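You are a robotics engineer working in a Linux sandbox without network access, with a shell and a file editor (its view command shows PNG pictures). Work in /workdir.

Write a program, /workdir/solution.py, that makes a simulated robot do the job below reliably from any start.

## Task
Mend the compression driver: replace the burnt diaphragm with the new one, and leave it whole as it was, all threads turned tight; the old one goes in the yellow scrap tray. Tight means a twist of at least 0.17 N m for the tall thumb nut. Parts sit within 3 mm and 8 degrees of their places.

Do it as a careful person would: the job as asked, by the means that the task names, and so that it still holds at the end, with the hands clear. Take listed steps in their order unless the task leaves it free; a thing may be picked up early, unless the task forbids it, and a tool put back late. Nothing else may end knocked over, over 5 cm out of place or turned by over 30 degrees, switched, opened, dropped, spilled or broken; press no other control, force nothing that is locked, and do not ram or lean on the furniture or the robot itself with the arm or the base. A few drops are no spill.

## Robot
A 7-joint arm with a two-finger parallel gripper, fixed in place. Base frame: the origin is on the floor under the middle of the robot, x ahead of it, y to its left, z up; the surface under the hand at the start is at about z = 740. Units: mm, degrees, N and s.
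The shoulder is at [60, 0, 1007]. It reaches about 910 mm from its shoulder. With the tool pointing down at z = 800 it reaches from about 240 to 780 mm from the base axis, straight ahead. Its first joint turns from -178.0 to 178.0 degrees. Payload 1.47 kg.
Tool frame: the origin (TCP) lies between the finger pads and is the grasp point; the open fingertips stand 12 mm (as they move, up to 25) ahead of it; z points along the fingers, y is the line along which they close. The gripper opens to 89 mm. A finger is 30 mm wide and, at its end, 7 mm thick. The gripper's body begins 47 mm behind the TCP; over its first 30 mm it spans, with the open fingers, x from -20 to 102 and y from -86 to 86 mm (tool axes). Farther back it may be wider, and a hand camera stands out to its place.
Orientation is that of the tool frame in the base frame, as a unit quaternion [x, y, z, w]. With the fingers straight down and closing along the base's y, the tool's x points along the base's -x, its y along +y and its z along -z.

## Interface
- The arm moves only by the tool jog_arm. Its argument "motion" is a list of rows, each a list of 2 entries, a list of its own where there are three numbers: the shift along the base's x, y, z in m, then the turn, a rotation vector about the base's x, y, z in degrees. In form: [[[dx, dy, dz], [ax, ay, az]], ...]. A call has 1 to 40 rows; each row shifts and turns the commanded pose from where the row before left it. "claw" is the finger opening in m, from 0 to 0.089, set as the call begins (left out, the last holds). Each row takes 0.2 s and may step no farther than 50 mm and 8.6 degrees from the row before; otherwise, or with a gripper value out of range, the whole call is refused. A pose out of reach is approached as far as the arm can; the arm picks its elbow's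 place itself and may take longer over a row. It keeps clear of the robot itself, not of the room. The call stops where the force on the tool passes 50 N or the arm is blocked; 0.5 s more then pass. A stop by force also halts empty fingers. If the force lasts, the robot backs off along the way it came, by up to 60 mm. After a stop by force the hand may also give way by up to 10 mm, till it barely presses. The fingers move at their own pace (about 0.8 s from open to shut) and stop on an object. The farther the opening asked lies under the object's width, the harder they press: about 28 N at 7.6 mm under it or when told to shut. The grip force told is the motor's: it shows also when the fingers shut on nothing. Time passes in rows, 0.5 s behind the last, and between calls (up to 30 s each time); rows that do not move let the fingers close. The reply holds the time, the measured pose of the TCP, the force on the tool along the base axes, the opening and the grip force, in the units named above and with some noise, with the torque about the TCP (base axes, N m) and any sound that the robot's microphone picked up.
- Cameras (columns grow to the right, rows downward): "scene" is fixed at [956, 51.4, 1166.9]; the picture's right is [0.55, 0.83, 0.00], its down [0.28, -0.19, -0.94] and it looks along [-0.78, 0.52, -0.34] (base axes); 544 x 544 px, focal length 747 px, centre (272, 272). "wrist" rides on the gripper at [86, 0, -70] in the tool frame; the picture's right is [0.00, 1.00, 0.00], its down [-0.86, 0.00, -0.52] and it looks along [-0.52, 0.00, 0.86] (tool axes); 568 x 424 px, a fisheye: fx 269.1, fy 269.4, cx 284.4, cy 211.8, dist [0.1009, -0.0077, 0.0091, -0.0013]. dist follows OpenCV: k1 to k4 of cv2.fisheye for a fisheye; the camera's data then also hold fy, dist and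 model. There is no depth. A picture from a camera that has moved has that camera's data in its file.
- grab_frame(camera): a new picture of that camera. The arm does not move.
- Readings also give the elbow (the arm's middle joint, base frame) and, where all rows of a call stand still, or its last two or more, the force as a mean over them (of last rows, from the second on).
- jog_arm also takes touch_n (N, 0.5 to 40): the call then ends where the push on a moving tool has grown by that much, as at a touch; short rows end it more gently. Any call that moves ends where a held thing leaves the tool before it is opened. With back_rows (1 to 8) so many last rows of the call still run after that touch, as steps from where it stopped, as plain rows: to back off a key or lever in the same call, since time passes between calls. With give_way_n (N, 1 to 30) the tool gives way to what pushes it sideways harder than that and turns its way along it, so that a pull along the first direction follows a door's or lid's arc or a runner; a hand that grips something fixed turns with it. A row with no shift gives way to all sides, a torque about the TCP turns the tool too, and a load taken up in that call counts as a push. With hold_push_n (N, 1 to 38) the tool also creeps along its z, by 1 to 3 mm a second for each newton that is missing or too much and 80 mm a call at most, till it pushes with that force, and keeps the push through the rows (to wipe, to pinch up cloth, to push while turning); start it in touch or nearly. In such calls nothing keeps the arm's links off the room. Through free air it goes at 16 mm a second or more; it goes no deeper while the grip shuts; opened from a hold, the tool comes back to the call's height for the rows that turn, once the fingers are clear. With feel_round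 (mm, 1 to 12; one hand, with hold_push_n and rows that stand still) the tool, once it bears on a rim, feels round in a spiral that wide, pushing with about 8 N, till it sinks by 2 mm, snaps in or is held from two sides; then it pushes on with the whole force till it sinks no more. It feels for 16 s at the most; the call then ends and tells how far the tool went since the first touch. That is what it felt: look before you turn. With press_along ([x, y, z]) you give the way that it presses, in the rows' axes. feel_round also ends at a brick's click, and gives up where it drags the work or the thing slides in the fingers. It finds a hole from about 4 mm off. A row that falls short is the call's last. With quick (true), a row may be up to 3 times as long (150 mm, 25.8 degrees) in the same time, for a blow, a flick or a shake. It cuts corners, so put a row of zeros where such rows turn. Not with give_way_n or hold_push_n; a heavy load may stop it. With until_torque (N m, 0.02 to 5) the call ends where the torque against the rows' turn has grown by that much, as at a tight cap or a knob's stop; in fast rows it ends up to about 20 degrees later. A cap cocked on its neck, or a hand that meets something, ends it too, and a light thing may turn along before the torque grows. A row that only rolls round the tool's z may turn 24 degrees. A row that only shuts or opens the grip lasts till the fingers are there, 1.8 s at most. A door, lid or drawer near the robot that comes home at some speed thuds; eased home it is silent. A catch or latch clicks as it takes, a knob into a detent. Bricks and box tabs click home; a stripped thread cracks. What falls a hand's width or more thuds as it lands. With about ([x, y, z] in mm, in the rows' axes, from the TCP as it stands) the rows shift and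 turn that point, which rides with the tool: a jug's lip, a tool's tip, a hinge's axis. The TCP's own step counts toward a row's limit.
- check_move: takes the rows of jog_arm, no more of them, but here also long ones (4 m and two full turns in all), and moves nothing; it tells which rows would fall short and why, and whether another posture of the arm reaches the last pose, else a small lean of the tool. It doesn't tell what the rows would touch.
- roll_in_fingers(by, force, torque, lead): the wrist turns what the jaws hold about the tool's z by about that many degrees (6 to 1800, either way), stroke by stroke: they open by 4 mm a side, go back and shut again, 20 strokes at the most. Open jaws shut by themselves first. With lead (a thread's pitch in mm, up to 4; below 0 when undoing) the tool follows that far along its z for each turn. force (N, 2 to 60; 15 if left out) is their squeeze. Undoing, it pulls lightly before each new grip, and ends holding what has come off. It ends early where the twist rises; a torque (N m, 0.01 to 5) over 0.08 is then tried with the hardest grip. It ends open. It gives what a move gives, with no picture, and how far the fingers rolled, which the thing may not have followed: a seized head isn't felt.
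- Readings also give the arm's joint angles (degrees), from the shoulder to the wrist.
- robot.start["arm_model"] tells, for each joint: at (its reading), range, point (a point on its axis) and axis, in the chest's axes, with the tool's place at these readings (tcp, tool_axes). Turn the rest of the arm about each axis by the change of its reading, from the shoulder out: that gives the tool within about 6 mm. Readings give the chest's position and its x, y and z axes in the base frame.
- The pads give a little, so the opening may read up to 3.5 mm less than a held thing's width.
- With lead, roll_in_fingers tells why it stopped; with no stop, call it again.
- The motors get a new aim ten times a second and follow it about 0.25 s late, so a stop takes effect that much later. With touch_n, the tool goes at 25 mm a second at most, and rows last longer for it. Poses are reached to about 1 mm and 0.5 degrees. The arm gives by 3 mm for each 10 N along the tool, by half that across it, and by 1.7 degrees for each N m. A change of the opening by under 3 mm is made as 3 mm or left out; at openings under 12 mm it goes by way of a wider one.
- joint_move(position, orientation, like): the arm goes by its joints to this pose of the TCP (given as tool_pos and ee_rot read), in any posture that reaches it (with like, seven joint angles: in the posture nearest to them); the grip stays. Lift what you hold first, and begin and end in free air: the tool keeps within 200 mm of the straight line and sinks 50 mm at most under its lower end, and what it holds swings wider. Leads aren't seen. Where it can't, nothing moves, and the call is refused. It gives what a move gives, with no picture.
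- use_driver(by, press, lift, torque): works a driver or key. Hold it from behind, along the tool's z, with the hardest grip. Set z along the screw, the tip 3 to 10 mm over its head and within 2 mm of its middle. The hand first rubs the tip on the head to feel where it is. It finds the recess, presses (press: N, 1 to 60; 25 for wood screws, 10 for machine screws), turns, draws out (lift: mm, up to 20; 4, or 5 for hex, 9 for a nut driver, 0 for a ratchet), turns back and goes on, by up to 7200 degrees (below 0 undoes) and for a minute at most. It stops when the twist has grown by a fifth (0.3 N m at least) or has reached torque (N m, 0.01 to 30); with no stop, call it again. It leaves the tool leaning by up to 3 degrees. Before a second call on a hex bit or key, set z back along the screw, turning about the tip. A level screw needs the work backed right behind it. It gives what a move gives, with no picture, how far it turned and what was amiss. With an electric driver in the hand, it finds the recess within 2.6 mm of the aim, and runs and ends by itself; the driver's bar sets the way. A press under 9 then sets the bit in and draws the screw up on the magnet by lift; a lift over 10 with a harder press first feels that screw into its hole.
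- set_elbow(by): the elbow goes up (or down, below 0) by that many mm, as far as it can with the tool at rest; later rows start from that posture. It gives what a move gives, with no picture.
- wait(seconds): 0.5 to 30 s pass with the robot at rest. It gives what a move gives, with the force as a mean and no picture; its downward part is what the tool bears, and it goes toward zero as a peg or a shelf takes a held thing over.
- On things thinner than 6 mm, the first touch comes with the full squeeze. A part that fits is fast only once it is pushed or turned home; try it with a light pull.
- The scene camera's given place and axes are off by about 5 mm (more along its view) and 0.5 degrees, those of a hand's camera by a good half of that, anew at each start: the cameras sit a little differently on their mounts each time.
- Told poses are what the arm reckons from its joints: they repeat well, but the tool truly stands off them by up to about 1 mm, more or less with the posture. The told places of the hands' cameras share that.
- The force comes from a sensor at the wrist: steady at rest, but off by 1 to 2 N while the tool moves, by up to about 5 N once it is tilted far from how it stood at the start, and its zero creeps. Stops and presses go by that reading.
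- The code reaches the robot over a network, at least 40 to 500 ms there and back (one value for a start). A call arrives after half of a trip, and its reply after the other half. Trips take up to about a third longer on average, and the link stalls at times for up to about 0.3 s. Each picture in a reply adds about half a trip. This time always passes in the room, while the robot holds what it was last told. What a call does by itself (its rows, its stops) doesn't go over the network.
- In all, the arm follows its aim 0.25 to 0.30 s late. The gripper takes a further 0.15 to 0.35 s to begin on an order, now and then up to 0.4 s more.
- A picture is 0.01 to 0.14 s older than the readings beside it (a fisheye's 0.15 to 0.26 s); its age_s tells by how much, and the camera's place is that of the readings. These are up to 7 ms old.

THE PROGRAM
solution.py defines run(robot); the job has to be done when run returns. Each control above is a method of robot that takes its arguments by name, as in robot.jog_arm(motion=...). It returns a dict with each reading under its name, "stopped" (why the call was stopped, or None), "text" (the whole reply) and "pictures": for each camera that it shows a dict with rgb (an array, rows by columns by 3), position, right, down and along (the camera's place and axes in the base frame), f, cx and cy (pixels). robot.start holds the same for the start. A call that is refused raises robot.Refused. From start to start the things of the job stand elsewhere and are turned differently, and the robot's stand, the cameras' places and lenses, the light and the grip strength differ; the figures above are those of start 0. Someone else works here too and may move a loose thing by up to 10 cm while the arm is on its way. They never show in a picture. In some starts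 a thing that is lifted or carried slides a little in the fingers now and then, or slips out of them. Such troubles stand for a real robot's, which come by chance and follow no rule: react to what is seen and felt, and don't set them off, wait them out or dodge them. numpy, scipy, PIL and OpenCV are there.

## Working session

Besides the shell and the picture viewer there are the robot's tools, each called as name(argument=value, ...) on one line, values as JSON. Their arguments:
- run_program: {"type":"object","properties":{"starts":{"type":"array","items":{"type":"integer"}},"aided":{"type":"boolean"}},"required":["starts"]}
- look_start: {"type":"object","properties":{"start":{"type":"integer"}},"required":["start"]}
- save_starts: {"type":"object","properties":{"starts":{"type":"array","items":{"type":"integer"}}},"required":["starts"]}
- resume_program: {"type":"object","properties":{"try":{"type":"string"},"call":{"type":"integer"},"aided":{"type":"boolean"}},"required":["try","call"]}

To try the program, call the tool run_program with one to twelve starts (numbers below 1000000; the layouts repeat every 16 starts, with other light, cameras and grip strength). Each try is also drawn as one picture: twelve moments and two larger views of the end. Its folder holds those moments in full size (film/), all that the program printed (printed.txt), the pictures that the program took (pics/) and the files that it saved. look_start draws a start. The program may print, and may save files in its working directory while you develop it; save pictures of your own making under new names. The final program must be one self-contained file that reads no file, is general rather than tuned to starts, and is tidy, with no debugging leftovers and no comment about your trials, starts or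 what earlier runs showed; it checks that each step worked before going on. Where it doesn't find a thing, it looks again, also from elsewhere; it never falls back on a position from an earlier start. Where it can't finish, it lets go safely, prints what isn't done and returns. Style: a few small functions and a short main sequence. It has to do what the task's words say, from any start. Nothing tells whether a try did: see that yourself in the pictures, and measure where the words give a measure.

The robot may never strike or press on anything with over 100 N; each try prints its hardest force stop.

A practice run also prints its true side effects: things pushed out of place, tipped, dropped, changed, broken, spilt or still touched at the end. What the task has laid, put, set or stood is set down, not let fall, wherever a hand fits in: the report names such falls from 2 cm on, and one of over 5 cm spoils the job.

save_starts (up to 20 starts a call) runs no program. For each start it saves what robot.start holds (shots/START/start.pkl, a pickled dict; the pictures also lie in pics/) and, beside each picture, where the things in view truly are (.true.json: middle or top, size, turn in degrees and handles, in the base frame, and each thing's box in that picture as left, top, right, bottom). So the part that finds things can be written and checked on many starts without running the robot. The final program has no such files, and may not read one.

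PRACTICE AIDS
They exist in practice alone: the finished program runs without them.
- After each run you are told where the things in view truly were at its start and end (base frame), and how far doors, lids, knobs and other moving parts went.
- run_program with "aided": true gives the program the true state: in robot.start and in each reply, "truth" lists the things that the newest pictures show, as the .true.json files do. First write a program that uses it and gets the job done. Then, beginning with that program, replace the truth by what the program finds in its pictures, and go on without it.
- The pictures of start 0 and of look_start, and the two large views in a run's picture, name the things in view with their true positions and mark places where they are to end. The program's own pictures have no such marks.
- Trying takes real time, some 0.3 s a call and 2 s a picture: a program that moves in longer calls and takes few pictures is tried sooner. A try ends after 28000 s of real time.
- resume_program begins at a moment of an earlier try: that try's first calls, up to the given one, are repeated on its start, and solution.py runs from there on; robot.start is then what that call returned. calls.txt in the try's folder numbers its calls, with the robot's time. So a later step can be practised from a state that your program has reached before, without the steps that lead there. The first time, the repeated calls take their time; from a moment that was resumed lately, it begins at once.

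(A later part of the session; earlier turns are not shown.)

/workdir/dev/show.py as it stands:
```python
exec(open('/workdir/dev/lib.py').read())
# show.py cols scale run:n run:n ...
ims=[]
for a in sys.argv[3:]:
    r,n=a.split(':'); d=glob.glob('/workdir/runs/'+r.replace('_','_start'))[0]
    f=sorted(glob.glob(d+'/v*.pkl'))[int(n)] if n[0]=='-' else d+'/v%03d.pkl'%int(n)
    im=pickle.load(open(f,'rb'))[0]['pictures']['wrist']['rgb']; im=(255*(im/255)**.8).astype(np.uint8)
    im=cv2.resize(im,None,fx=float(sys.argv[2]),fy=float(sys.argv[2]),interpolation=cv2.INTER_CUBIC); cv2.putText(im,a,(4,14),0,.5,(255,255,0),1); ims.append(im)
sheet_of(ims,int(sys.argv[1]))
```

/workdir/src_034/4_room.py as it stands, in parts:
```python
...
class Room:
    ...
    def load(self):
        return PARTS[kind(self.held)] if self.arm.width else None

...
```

```bash
cd /workdir && tail -n 32 runs/034_start14/log.txt | cut -c1-330; echo ------; tail -n 40 runs/034_start8/log.txt | cut -c1-260
```

```text
67 104.7 set_ [0.0, 0.0, 0.0] 0 {'by': 300} -> [317.1, 440.1, 888.5] 174.0 F [0.0, 0.2, 0.2] M [-0.03, 0.0, 0.01] g 69.7 0.1 j 39.6 -105.5  ['out of reach, approached as far as the arm can: row 1']
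68 105.8 jog_ [0.0, 0.0, 0.0] 0  -> [317.1, 440.1, 888.5] 174.0 F [-0.02, 0.13, 0.16] M [-0.03, 0.0, 0.01] g 69.7 0.0 j 39.6 -105.5  
69 picture [('compres', [318.0, 463.0, 773.0], -22.0, 0), ('new dia', [58.0, 314.0, 748.0], 34.0, 0), ('driver ', [318.0, 463.0, 809.0], -22.0, 0), ('tall th', [275.0, 444.0, 819.0], -22.0, 0), ('tall th', [336.0, 420.0, 819.0], -22.0, 0), ('tall th', [360.0, 481.0, 819.0], -22.0, 0), ('tall th', [299.0, 506.0, 819.0], -22.0, 0)
## locate nut 1 last [274.6  444.17 798.  ] fit [274.69 444.28 797.62  -0.    -0.     0.  ] 0.81
70 107.9 set_ [0.0, 0.0, 0.0] 0 {'by': 300} -> [317.1, 440.1, 888.5] 174.0 F [0.0, 0.1, 0.2] M [-0.02, 0.0, 0.01] g 69.7 0.1 j 39.6 -105.5  ['out of reach, approached as far as the arm can: row 1']
72 113.6 jog_ [-42.4, 4.2, -15.5] -110 {'claw': 0.0358} -> [273.9, 444.0, 872.0] 64.2 F [0.2, 0.0, 0.2] M [-0.01, 0.02, 0.01] g 35.6 0.0 j 28.0 5.6  
73 115.4 jog_ [0.0, 0.0, -20.0] 0 {'touch_n': 6} -> [273.9, 444.8, 852.6] 64.3 F [-0.1, 0.0, 0.0] M [0.0, -0.01, 0.01] g 35.6 0.1 j 27.5 6.6  
74 117.9 jog_ [0.0, 0.0, 0.0] -144 {'claw': 0.0338} -> [274.1, 444.7, 852.6] -80.0 F [0.2, 0.1, 0.0] M [-0.01, 0.03, 0.0] g 35.6 0.1 j 10.7 146.7  
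75 122.7 jog_ [0.0, 0.0, 0.0] 288 {'claw': 0.0128} -> [275.3, 444.4, 853.3] -151.8 F [2.3, -0.44, 1.81] M [-0.05, 0.0, 0.01] g 24.8 27.7 j 49.4 -129.8  
76 127.1 jog_ [0.3, -0.1, 0.6] -288 {'claw': 0.0338} -> [274.9, 444.7, 853.3] -80.0 F [0.0, -0.1, 0.0] M [0.01, -0.01, 0.0] g 34.0 0.1 j 11.1 146.8  
77 131.8 jog_ [0.0, 0.0, 0.0] 288 {'claw': 0.0128} -> [275.2, 444.4, 854.1] -151.9 F [2.14, -0.46, 1.86] M [-0.05, 0.01, 0.02] g 23.9 27.8 j 47.6 -130.4  
78 136.2 jog_ [0.3, -0.1, 0.6] -288 {'claw': 0.0338} -> [274.4, 444.4, 853.9] -80.2 F [0.0, 0.0, 0.2] M [0.0, 0.0, 0.0] g 33.1 0.0 j 10.4 146.8  
79 140.9 jog_ [0.0, 0.0, 0.0] 288 {'claw': 0.0128} -> [274.9, 444.4, 854.2] -151.8 F [1.69, -3.12, 2.1] M [0.01, 0.02, 0.0] g 24.8 28.3 j 48.6 -130.2  
80 146.1 jog_ [0.3, -0.5, 0.6] -288 {'claw': 0.0338} -> [274.8, 444.3, 854.4] -80.3 F [0.2, 0.2, 0.3] M [-0.03, 0.03, 0.01] g 34.0 0.0 j 11.0 146.9  
81 150.9 jog_ [0.0, 0.0, 0.0] 288 {'claw': 0.0128} -> [274.8, 444.3, 855.2] -151.8 F [-0.06, -0.65, 2.59] M [-0.03, 0.04, 0.0] g 24.8 27.9 j 49.2 -130.2  
82 155.3 jog_ [-0.0, -0.1, 0.6] -288 {'claw': 0.0338} -> [275.3, 444.2, 855.1] -80.2 F [0.2, 0.3, 0.3] M [-0.02, 0.02, 0.01] g 33.7 0.0 j 11.4 146.7  
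83 160.1 jog_ [0.0, 0.0, 0.0] 288 {'claw': 0.0128} -> [274.8, 444.3, 855.6] -151.8 F [-0.08, -0.57, 2.37] M [-0.04, 0.05, 0.0] g 24.5 28.0 j 49.4 -130.2  
84 164.6 jog_ [-0.0, -0.1, 0.6] -288 {'claw': 0.0338} -> [275.0, 443.8, 855.3] -79.9 F [0.0, 0.3, 0.1] M [-0.03, 0.02, 0.01] g 33.7 0.0 j 11.7 146.6  
85 169.4 jog_ [0.0, 0.0, 0.0] 288 {'claw': 0.0128} -> [274.3, 443.9, 856.0] -151.9 F [-0.78, 0.99, 0.12] M [0.02, 0.03, 0.01] g 24.8 27.6 j 49.6 -130.2  
86 173.8 jog_ [-0.1, 0.1, 0.6] -288 {'claw': 0.0338} -> [274.3, 443.9, 856.7] -80.2 F [0.1, 0.0, 0.0] M [0.0, 0.03, 0.01] g 34.0 0.1 j 11.9 146.8  
87 178.6 jog_ [0.0, 0.0, 0.0] 288 {'claw': 0.0128} -> [274.4, 444.0, 856.9] -151.8 F [-0.5, -0.98, 2.69] M [-0.04, 0.01, 0.03] g 24.5 28.2 j 47.5 -131.1  
88 179.9 jog_ [0.0, 0.0, 1.5] 0  -> [274.4, 444.0, 856.9] -152.0 F [0.2, 0.8, -2.11] M [0.01, -0.02, 0.04] g 24.5 27.9 j 47.5 -131.0  
89 181.3 jog_ [0.0, 0.0, 1.5] 0  -> [274.4, 444.0, 856.9] -152.0 F [0.33, 1.27, -5.44] M [0.02, -0.02, 0.04] g 24.5 27.8 j 47.5 -131.0  
90 186.1 jog_ [-0.1, -0.2, -2.4] -288 {'claw': 0.0338} -> [274.3, 444.1, 856.5] -80.0 F [-0.1, 0.2, -0.1] M [-0.02, 0.0, 0.0] g 33.7 0.0 j 11.0 147.0  
91 190.7 jog_ [0.0, 0.0, 0.0] 288 {'claw': 0.0128} -> [274.4, 443.6, 857.6] -151.5 F [-0.23, -0.3, 2.88] M [-0.04, 0.01, 0.01] g 24.8 27.5 j 48.6 -131.1  
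92 192.0 jog_ [0.0, 0.0, 1.5] 0  -> [274.6, 443.6, 858.3] -151.9 F [0.23, 0.54, -0.26] M [0.03, 0.0, 0.01] g 24.8 27.8 j 48.6 -130.9  
93 193.4 jog_ [0.0, 0.0, 1.5] 0  -> [274.4, 443.5, 859.3] -151.9 F [0.1, 0.16, -0.19] M [0.01, 0.02, 0.0] g 24.8 27.8 j 48.6 -131.0  
94 194.8 jog_ [0.0, 0.0, 1.5] 0  -> [274.3, 443.6, 861.3] -151.9 F [0.04, -0.05, -0.21] M [0.02, 0.02, 0.01] g 24.8 28.0 j 48.8 -131.2  
## off nut 1 2304.0 axis [275.39 443.3  858.  ] seen [274.69 444.28 797.62  -0.    -0.     0.  ] stud [274.6  444.17 740.  ]
95 196.5 jog_ [0.0, 0.0, 14.0] 0  -> [274.3, 443.6, 875.4] -151.9 F [0.2, 0.1, -0.2] M [-0.01, 0.04, 0.0] g 24.8 28.1 j 49.8 -132.4  
## route nut 1 140.0 109.31
97 201.7 jog_ [-327.9, -88.8, -46.8] -98  -> [99.5, 396.0, 817.7] 155.5 F [0.1, -0.1, -0.1] M [0.02, 0.02, 0.01] g 23.9 0.0 j 34.6 -69.6 stopped in row 16: the force on the tool passed its limit at 50 N (the 
------
378 847.2 jog_ [-33.4, 295.0, -11.4] 31  -> [320.1, 84.4, 828.4] 132.4 F [0.0, -0.9, -0.1] M [0.14, 0.0, 0.01] g 69.6 0.1 j -18.3 -105.0  
379 848.3 jog_ [0.0, 0.0, 0.0] 0  -> [320.2, 84.1, 828.5] 132.4 F [-0.03, -0.76, -0.2] M [0.13, -0.01, 0.01] g 69.6 0.1 j -18.4 -105.0  
380 picture [('compres', [330.0, -279.0, 773.0], -81.0, 0), ('new dia', [347.0, -19.0, 754.0], 133.0, 13), ('driver ', [330.0, -279.0, 809.0], -81.0, 0), ('tall th', [304.0, 103.0, 769.0], -6.0, 0), ('tall th', [318.0, 69.0, 758.0], -85.0, 78), ('tall th', [36
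382 856.1 jog_ [-19.1, 63.3, 10.0] -220  -> [301.0, 148.0, 838.2] -87.5 F [0.0, -0.4, -0.5] M [0.06, 0.01, 0.01] g 69.6 0.1 j 33.1 102.5  
383 857.2 set_ [0.0, 0.0, 0.0] 0 {'by': 300} -> [301.0, 148.1, 838.2] -87.2 F [0.0, -0.5, -1.0] M [0.08, 0.01, 0.0] g 69.6 0.1 j 21.2 108.5  ['out of reach, approached as far as the arm can: row 1']
384 858.3 jog_ [0.0, 0.0, 0.0] 0  -> [301.1, 148.1, 838.3] -87.2 F [-0.02, -0.36, -0.82] M [0.06, 0.02, 0.01] g 69.6 0.1 j 21.2 108.5  
385 picture [('compres', [330.0, -279.0, 773.0], -81.0, 0), ('new dia', [347.0, -19.0, 754.0], 133.0, 13), ('driver ', [330.0, -279.0, 809.0], -81.0, 0), ('tall th', [304.0, 103.0, 769.0], -6.0, 0), ('tall th', [318.0, 69.0, 758.0], -85.0, 78), ('tall th', [36
## locate nut 2 last [303.48 102.01 747.66] fit [303.66 102.1  747.48   0.     0.    24.49] 0.68
## free [ 345.66 -149.9   739.9 ] 63.54
387 864.0 jog_ [41.9, -236.9, 1.4] 0  -> [342.6, -89.1, 838.6] -87.7 F [-0.1, -0.2, -0.2] M [0.03, -0.01, 0.01] g 69.6 0.0 j -7.1 73.1  
388 865.1 jog_ [0.0, 0.0, 0.0] 0  -> [342.7, -88.7, 838.7] -87.7 F [-0.15, -0.09, 0.0] M [0.06, -0.03, 0.01] g 69.6 0.1 j -7.0 73.2  
389 picture [('compres', [330.0, -279.0, 773.0], -81.0, 0), ('new dia', [347.0, -19.0, 754.0], 133.0, 13), ('driver ', [330.0, -279.0, 809.0], -81.0, 0), ('tall th', [304.0, 103.0, 769.0], -6.0, 0), ('tall th', [318.0, 69.0, 758.0], -85.0, 78), ('tall th', [36
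## grab nut 2 [303.66 102.1  802.48   0.     0.   -87.26] 1.35
391 869.5 jog_ [-39.0, 190.8, -12.2] 0 {'claw': 0.0358} -> [303.4, 102.4, 827.1] -87.7 F [-0.1, -0.1, -0.3] M [0.03, -0.01, 0.01] g 35.6 0.0 j 14.4 102.9  
392 870.6 jog_ [0.0, 0.0, 0.0] 0  -> [303.5, 102.2, 827.1] -87.7 F [0.06, -0.07, -0.2] M [0.01, -0.01, 0.01] g 35.6 0.0 j 14.4 102.8  
393 873.0 jog_ [-0.0, 0.0, -24.0] 0 {'touch_n': 4} -> [303.6, 102.3, 803.0] -87.7 F [0.0, -0.5, -0.8] M [0.07, 0.0, 0.0] g 35.6 0.0 j 15.2 102.9  
394 875.2 jog_ [0.0, 0.0, 0.0] 0 {'claw': 0.0128} -> [303.5, 102.3, 802.9] -87.7 F [0.05, -0.48, -0.61] M [0.07, 0.02, 0.01] g 24.8 28.0 j 15.2 102.9  
395 877.3 jog_ [0.0, 0.0, 20.0] 0  -> [303.5, 102.5, 823.5] -87.7 F [-0.1, -0.2, -0.6] M [0.03, -0.01, 0.0] g 24.8 28.0 j 14.7 102.7  
## route nut 2 91.79 102.55
397 882.7 jog_ [41.8, -251.8, -13.2] 0  -> [344.9, -151.1, 809.8] -87.7 F [0.3, -0.3, -0.6] M [0.05, 0.05, 0.01] g 24.8 28.1 j -13.2 63.2  
398 883.8 jog_ [0.0, 0.0, 0.0] 0  -> [345.0, -150.8, 810.0] -87.7 F [0.38, -0.28, -0.6] M [0.03, 0.06, 0.0] g 24.8 27.8 j -13.2 63.2  
399 picture [('compres', [330.0, -279.0, 773.0], -81.0, 0), ('new dia', [347.0, -19.0, 754.0], 133.0, 13), ('driver ', [330.0, -279.0, 809.0], -81.0, 0), ('tall th', [345.0, -151.0, 776.0], -6.0, 0), ('tall th', [318.0, 69.0, 758.0], -85.0, 78), ('tall th', [3
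## hold nut 2 [  0.29   0.39 -55.41   0.24  -0.09 112.22] -> [  0.59   0.44 -54.27   0.29  -0.4  112.22] 0.79
##     square [  0.57   0.33 -53.99   0.    -0.   112.22] 0.78
400 885.6 jog_ [-0.2, 0.4, -11.4] 0 {'touch_n': 3} -> [345.0, -150.1, 798.6] -87.7 F [-0.1, -0.4, -0.9] M [0.07, 0.0, 0.01] g 24.8 28.0 j -13.3 62.8  
401 886.6 jog_ [0.0, 0.0, 0.0] 0  -> [345.0, -150.0, 798.7] -87.7 F [-0.03, -0.42, -0.83] M [0.06, -0.01, 0.01] g 24.8 27.9 j -13.3 62.8  
402 887.9 jog_ [0.2, 0.5, 0.0] 0  -> [344.9, -150.0, 798.6] -87.7 F [-0.05, -0.43, -0.83] M [0.08, 0.0, 0.01] g 24.8 27.7 j -13.3 62.8  
403 889.2 jog_ [0.3, 0.5, 0.0] 0  -> [345.7, -149.6, 798.5] -87.7 F [-0.41, -0.36, -0.54] M [0.01, -0.09, 0.02] g 24.8 27.9 j -13.2 62.9  
404 890.7 jog_ [0.0, 0.0, -10.0] 0 {'touch_n': 3.0} -> [345.5, -149.0, 795.1] -87.7 F [-0.1, -0.3, 0.0] M [0.04, -0.02, 0.01] g 24.8 28.2 j -13.2 62.8 stopped in row 4: the force on the tool changed by as much as was aske 
## approach nut 2 [0.19 0.35 1.21]
405 892.8 jog_ [0.0, 0.0, 0.0] 0 {'claw': 0.0358} -> [345.5, -149.0, 795.2] -87.7 F [-0.17, -0.33, -0.15] M [0.05, -0.03, 0.01] g 35.6 0.0 j -13.2 62.8  
406 894.1 jog_ [0.0, -0.0, 26.0] 0  -> [345.4, -149.0, 821.5] -87.7 F [0.0, -0.6, -0.4] M [0.09, 0.0, 0.01] g 35.6 0.0 j -12.6 63.8  
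408 898.6 jog_ [-60.4, 238.2, -13.3] 54 {'claw': 0.07} -> [285.2, 89.6, 807.5] -33.1 F [-0.3, -0.5, 0.0] M [0.08, -0.03, 0.01] g 69.6 0.0 j 5.5 51.7  
409 899.7 jog_ [0.0, 0.0, 0.0] 0  -> [285.2, 89.2, 807.4] -33.2 F [-0.29, -0.46, -0.24] M [0.08, -0.05, 0.01] g 69.6 0.0 j 5.4 51.7  
410 picture [('compres', [330.0, -279.0, 773.0], -81.0, 0), ('new dia', [347.0, -19.0, 754.0], 133.0, 13), ('driver ', [330.0, -279.0, 809.0], -81.0, 0), ('tall th', [346.0, -149.0, 761.0], -6.0, 0), ('tall th', [318.0, 69.0, 758.0], -85.0, 78), ('tall th', [3
412 903.3 jog_ [-9.6, -46.6, 10.0] 80  -> [276.1, 42.2, 817.0] 47.0 F [0.0, -0.2, -0.5] M [0.04, 0.01, 0.01] g 69.6 0.1 j -17.6 -24.8  
413 904.4 jog_ [0.0, 0.0, 0.0] 0  -> [276.1, 41.8, 817.4] 46.9 F [-0.22, -0.44, -0.09] M [0.08, -0.02, 0.01] g 69.6 0.0 j -17.6 -24.8  
414 picture [('compres', [330.0, -279.0, 773.0], -81.0, 0), ('new dia', [347.0, -19.0, 754.0], 133.0, 13), ('driver ', [330.0, -279.0, 809.0], -81.0, 0), ('tall th', [346.0, -149.0, 761.0], -6.0, 0), ('tall th', [318.0, 69.0, 758.0], -85.0, 78), ('tall th', [3
## locate nut 3 last [335.83  57.47 754.58] fit [335.83  57.47 754.58 -41.15 -64.72   0.  ] 0
## locate nut 3 last [335.83  57.47 754.58] fit [336.1   57.42 754.41 -41.57 -63.56  -0.  ] 0.39
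```

View /workdir/runs/034_start14/film.png

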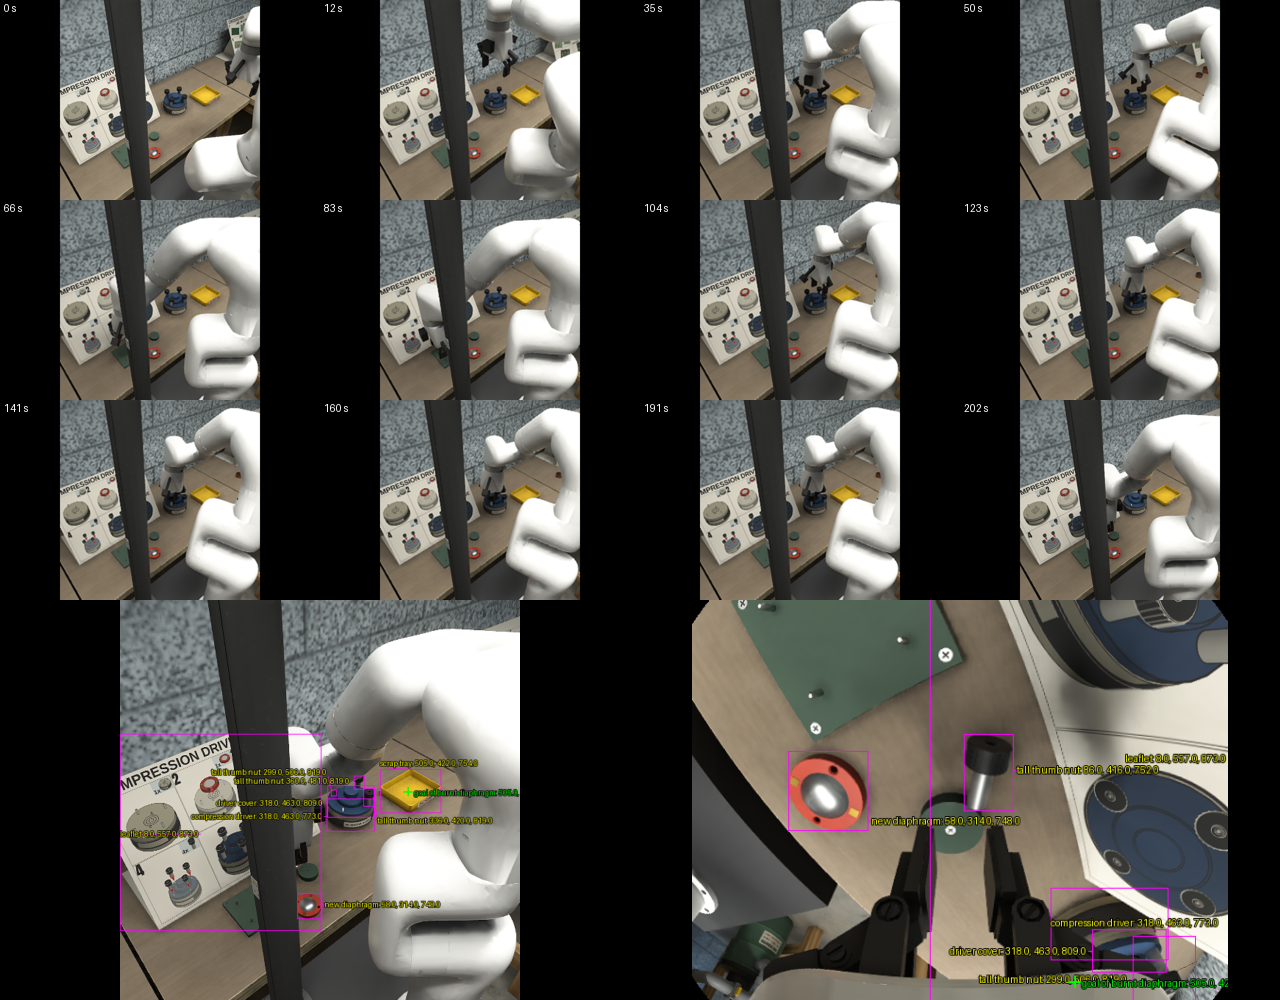

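```bash
cd /workdir && tail -n 1 runs/034_start14/log.txt; echo; tail -n 3 runs/034_start14/calls.txt | cut -c1-900; ls runs/034_start14 | head -40; grep -h "passed its limit" runs/0*/log.txt | cut -c1-400 | head -20; python3 - <<'E'
import pickle,numpy as np
np.set_printoptions(precision=1,suppress=True)
d=pickle.load(open('runs/034_start14/room10.pkl','rb'))
for k,v in d['places'].items(): print(k,v)
print(d['leaflet'],d['depth'],d['inward'])
E
```

```text
97 201.7 jog_ [-327.9, -88.8, -46.8] -98  -> [99.5, 396.0, 817.7] 155.5 F [0.1, -0.1, -0.1] M [0.02, 0.02, 0.01] g 23.9 0.0 j 34.6 -69.6 stopped in row 16: the force on the tool passed its limit at 50 N (the 

95 196.5 s jog_arm
96 197.2 s check_move
97 201.7 s jog_arm
calls.txt
film
film.png
log.txt
pics
printed.txt
room03.pkl
room10.pkl
solution.py
v005.pkl
v008.pkl
v011.pkl
v014.pkl
v019.pkl
v025.pkl
v031.pkl
v037.pkl
v046.pkl
v052.pkl
v058.pkl
v064.pkl
v069.pkl
2 6.1 jog_ [389.9, 420.8, 0.0] 77  -> [565.9, 25.0, 1070.8] -107.5 F [-0.1, 0.0, 0.1] M [0.01, 0.0, 0.0] g 88.9 0.1 j 35.3 113.2 stopped in row 16: the force on the tool passed its limit at 50 N (the ['stops so far: 1, the hardest at 50 N']
3 7.8 jog_ [10.6, 35.4, 0.0] 4  -> [570.8, 39.2, 1073.3] -108.4 F [-5.4, 0.9, 1.8] M [-0.09, -0.51, -0.04] g 88.9 0.2 j 35.2 114.4 stopped in row 2: the force on the tool passed its limit at 50 N (the  ['stops so far: 2, the hardest at 50 N']
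6 12.0 jog_ [5.7, 21.2, 0.0] 115  -> [570.2, 32.4, 1074.4] -90.7 F [-0.7, 0.6, 0.3] M [-0.05, -0.09, -0.01] g 88.9 0.1 j 34.7 93.7 stopped in row 5: the force on the tool passed its limit at 50 N (the  ['stops so far: 3, the hardest at 50 N']
9 17.3 jog_ [6.3, 28.0, 0.0] 207  -> [563.0, 19.4, 1065.4] -36.4 F [-1.6, -0.7, -2.8] M [0.1, -0.13, 0.02] g 88.9 0.1 j 33.5 33.2 stopped in row 10: the force on the tool passed its limit at 62 N (the ['stops so far: 4, the hardest at 62 N']
22 49.3 jog_ [60.4, -516.5, 0.0] -60  -> [568.4, 61.3, 1072.8] 121.1 F [-6.2, -1.1, 2.2] M [0.19, -0.53, 0.16] g 88.9 0.0 j 71.8 -96.4 stopped in row 11: the force on the tool passed its limit at 50 N (the ['stops so far: 5, the hardest at 62 N']
203 114.3 jog_ [120.0, 0.0, 0.0] 0  -> [542.3, -0.3, 1000.5] -0.0 F [-1.3, 0.1, 0.2] M [-0.01, -0.16, -0.01] g 88.8 0.1 j 0.0 -0.1 stopped in row 4: the force on the tool passed its limit at 50 N (the  ['stops so far: 1, the hardest at 50 N']
229 119.2 jog_ [137.7, 0.3, -0.5] 0  -> [546.5, 0.3, 998.9] -0.0 F [-0.3, 0.3, -1.1] M [-0.04, 0.05, -0.02] g 88.8 0.2 j 0.0 -0.2 stopped in row 2: the force on the tool passed its limit at 67 N (the  ['stops so far: 2, the hardest at 67 N']
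284 587.3 jog_ [-99.1, 197.4, -186.4] 5  -> [287.8, 417.1, 919.1] 177.0 F [0.7, -0.3, 0.3] M [0.06, 0.09, 0.03] g 70.4 0.1 j 9.0 -116.0 stopped in row 9: the force on the tool passed its limit at 50 N (the  ['stops so far: 1, the hardest at 50 N']
329 786.5 jog_ [0.0, 0.0, -20.0] 0  -> [251.7, 382.1, 834.6] 22.3 F [-0.3, 0.9, 4.0] M [-0.02, -0.04, 0.05] g 38.2 0.1 j 37.9 35.2 stopped in row 1: the force on the tool passed its limit at 52 N (the  
677 1182.8 jog_ [-139.9, -16.7, -31.2] 11  -> [249.2, 337.3, 845.0] -67.0 F [0.9, 2.1, -2.0] M [-0.28, -0.33, -0.02] g 35.5 27.9 j -7.8 122.2 stopped in row 13: the force on the tool passed its limit at 65 N (the 
1504 2414.8 jog_ [0.0, 0.0, -54.1] 10  -> [225.6, 438.1, 807.2] -120.8 F [-1.7, -1.6, 2.6] M [0.27, -0.32, 0.07] g 24.1 28.1 j 29.5 -161.2 stopped in row 4: the force on the tool passed its limit at 50 N (the  
97 201.7 jog_ [-327.9, -88.8, -46.8] -98  -> [99.5, 396.0, 817.7] 155.5 F [0.1, -0.1, -0.1] M [0.02, 0.02, 0.01] g 23.9 0.0 j 34.6 -69.6 stopped in row 16: the force on the tool passed its limit at 50 N (the 
cover [ 317.4  462.7  790.     0.     0.  -201.6]
plate [ -25.1  382.1  740.1    0.     0.  -179.8]
new diaphragm [ 59.  315.7 740.    0.    0.    0. ]
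tray [507.  423.7 740.    0.    0.    0. ]
driver [ 317.4  462.7  740.     0.     0.  -201.6]
burnt diaphragm [ 317.4  462.7  790.     0.     0.  -201.6]
nut 1 [274.6 444.2 798.    0.    0.    0. ]
nut 2 [335.9 419.9 798.    0.    0.    0. ]
nut 3 [360.2 481.2 798.    0.    0.    0. ]
nut 4 [298.9 505.5 798.    0.    0.    0. ]
stand [114.  381.7 740.    0.    0.    0. ]
[ 10.3 463.4 740.    0.    0.    0.3] (np.float64(245.3706133984349), np.float64(694.8376643923546)) [-0.  1.  0.]
```

```bash
cd /workdir && grep -n "^##" runs/034_start8/log.txt | tail -n 32 | cut -c1-200; python3 dev/show.py 2 1.0 034_start8:410 034_start8:414; cat dev/lib.py | head -60; cat dev/ed.py
```

```text
266:## locate nut 3 last [302.05  45.95 746.74] fit [304.53  46.45 747.97   0.     0.    14.7 ] 0.68
273:## locate nut 1 last [358.75 101.43 747.88] fit [358.99 101.6  747.35   0.    -0.    39.62] 0.72
274:## grab nut 1 [358.99 101.6  802.35   0.    -0.    43.77] 1.35
281:## route nut 1 118.2 157.52
283:## DROP nut 1 [373.6  92.6 858.5]
286:## ===== step 14 nut 1 parking_pin 678.7
293:## locate nut 1 last [333.49  66.2  760.49] fit [328.12  65.38 759.36   0.    -0.    39.62] 0.05
305:## locate nut 1 last [333.49  66.2  760.49] fit [367.87  88.06 747.64   0.    -0.    39.62] 0.66
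306:## grab nut 1 [367.87  88.06 802.64   0.    -0.    50.96] 1.35
314:## route nut 1 88.86 157.99
318:## hold nut 1 [  0.53   0.46 -54.66   0.36  -0.3  -11.45] -> [  2.31   0.32 -53.74   0.67  -2.1  -11.46] 0.62
319:##     square [  1.41   0.03 -53.48   0.    -0.   -11.45] 0.59
325:## approach nut 1 [0.31 0.43 0.72]
334:## locate nut 1 last [359.72 102.05 748.81] fit [358.95 101.55 747.84   0.    -0.    29.92] 0.72
342:## locate nut 3 last [304.53  46.45 747.97] fit [304.65  46.48 747.7    0.    -0.    14.7 ] 0.74
343:## grab nut 3 [304.65  46.48 802.7    0.    -0.    10.76] 1.35
350:## route nut 3 118.2 103.12
352:## DROP nut 3 [333.7  65.9 858. ]
355:## ===== step 15 nut 3 parking_pin 791.3
362:## locate nut 3 last [371.14  35.59 760.49] fit [371.66  33.53 760.13   0.     0.    14.59] 0.11
373:## locate nut 3 last [371.14  35.59 760.49] fit [335.83  57.47 754.58 -41.15 -64.72   0.  ] 0.49
374:## free [ 341.83 -152.53  739.9 ] 65.61
379:## stand_up [335.83  57.47 754.58 -41.15 -64.72   0.  ] [-1.26 -1.2  -0.2  -0.76]
388:## locate nut 2 last [303.48 102.01 747.66] fit [303.66 102.1  747.48   0.     0.    24.49] 0.68
389:## free [ 345.66 -149.9   739.9 ] 63.54
393:## grab nut 2 [303.66 102.1  802.48   0.     0.   -87.26] 1.35
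399:## route nut 2 91.79 102.55
403:## hold nut 2 [  0.29   0.39 -55.41   0.24  -0.09 112.22] -> [  0.59   0.44 -54.27   0.29  -0.4  112.22] 0.79
404:##     square [  0.57   0.33 -53.99   0.    -0.   112.22] 0.78
410:## approach nut 2 [0.19 0.35 1.21]
419:## locate nut 3 last [335.83  57.47 754.58] fit [335.83  57.47 754.58 -41.15 -64.72   0.  ] 0
420:## locate nut 3 last [335.83  57.47 754.58] fit [336.1   57.42 754.41 -41.57 -63.56  -0.  ] 0.39
import sys,glob,time,pickle
sys.path.insert(0,'/workdir/dev')
for f in sorted(glob.glob('/workdir/src/*.py')): exec(open(f).read())
from truths import *
np.set_printoptions(precision=2,suppress=True,linewidth=220)
def LOG(*a): print('##',*a)
def pk(f,mount=np.zeros(6),wood=None):
    r,st=pickle.load(open(f,'rb')); v=View(r['pictures']['wrist'],np.array(st['tool_pos']),Rotation.from_quat(st['ee_rot']).as_matrix(),st['finger_gap'],mount)
    if wood is not None: v.paint(wood)
    return v
def crop(v,model,pose,sc=3,half=100,dots=True,gamma=.75):
    eye=(v.origin-pose[:3])@frame(pose); m=model[np.sum(model[:,3:6]*(eye-model[:,:3]),1)*model[:,6]>=0]
    uv=v.project(placed(pose,m[:,:3])); c=(uv.min(0)+uv.max(0))/2
    M=np.array([[sc,0,sc*(half-c[0])],[0,sc,sc*(half-c[1])]]); im=cv2.warpAffine((255*(v.rgb/255)**gamma).astype(np.uint8),M,(int(2*half*sc),int(2*half*sc)),flags=cv2.INTER_CUBIC)
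    if dots:
        for q in uv@M[:,:2].T+M[:,2]: cv2.circle(im,(int(q[0]*16),int(q[1]*16)),10,(0,255,0),-1,shift=4)
    return im
def sheet_of(ims,cols,out='/workdir/pics/a.png'):
    ims=list(ims)
    while len(ims)%cols: ims.append(0*ims[0])
    cv2.imwrite(out,np.vstack([np.hstack(ims[i:i+cols]) for i in range(0,len(ims),cols)])[...,::-1])
def fit_dims(sets,make,dims,spread,reaches=(5,3,2,2),dspread=2.):
    """sets: list of (views,pose); make(dims)->model with a fixed number of rows"""
    names=list(dims); n=len(names); x0=np.r_[[dims[k] for k in names],np.concatenate([p for _,p in sets])]; sp=np.r_[[dspread]*n,np.tile(spread,len(sets))]; x=x0.copy()
    for reach in reaches:
        mod=make(dict(zip(names,x))); M=[]
        for i,(V,_) in enumerate(sets):
            for v in V:
                P,N,T,W=match_edges(v,mod,x[n+6*i:][:6],reach); idx=np.linalg.norm(P[:,None]-mod[None,:,:3],axis=2).argmin(1); M.append((i,v,idx,N,T,W))
        w=np.concatenate([m[5] for m in M])
        def miss(x):
            mod=make(dict(zip(names,x)))
            return np.concatenate([np.sum((v.project(placed(x[n+6*i:][:6],mod[idx,:3]))-T)*N,1) for i,v,idx,N,T,W in M])
        def cost(x):
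            m=miss(x); return np.r_[np.sqrt(w)*m/(1+(m*5/reach)**2)**.4,(x-x0)/sp]
        x=least_squares(cost,x,method='lm',x_scale=np.minimum(sp,1),max_nfev=12*len(x)).x
    d=dict(zip(names,np.round(x[:n],2).tolist())); print(d,'mad %.2f'%np.median(abs(miss(x))))
    return d,x[n:].reshape(-1,6)
def rimn(middle,radius,half=0,n=32):
    o=polar(1,np.linspace(0,360,n,endpoint=False)); return np.c_[middle+radius*o,o,np.full(n,half)]
def sub(p, a, b):
    s=open(p).read(); assert s.count(a)==1, (p, a, s.count(a)); open(p,'w').write(s.replace(a,b))
def between(p, a, b, new):
    s=open(p).read(); i=s.index(a); j=s.index(b,i) if b else len(s); open(p,'w').write(s[:i]+new+s[j:])
H,V,A,R,P,N,F,M=['/workdir/src/'+n for n in ('1_head.py','2_view.py','3_arm.py','4_room.py','5_parts.py','6_nuts.py','7_fallen.py','9_main.py')]Traceback (most recent call last):
  File "/workdir/dev/show.py", line 5, in <module>
    r,n=a.split(':'); d=glob.glob('/workdir/runs/'+r.replace('_','_start'))[0]
                        ~~~~~~~~~~~~~~~~~~~~~~~~~~~~~~~~~~~~~~~~~~~~~~~~~~~^^^
IndexError: list index out of range
```

View /workdir/pics/a.png

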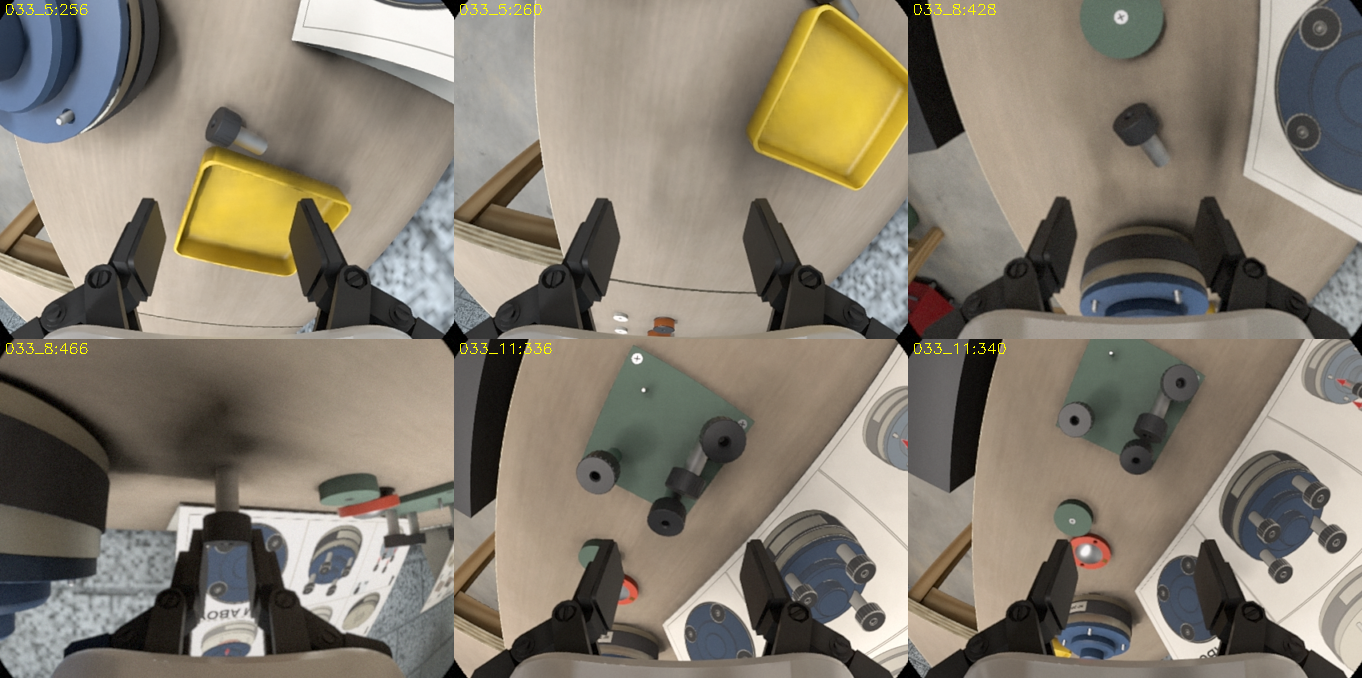

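```bash
cd /workdir && python3 dev/show.py 2 1.0 034_8:410 034_8:414
```

```text
(no output)
```

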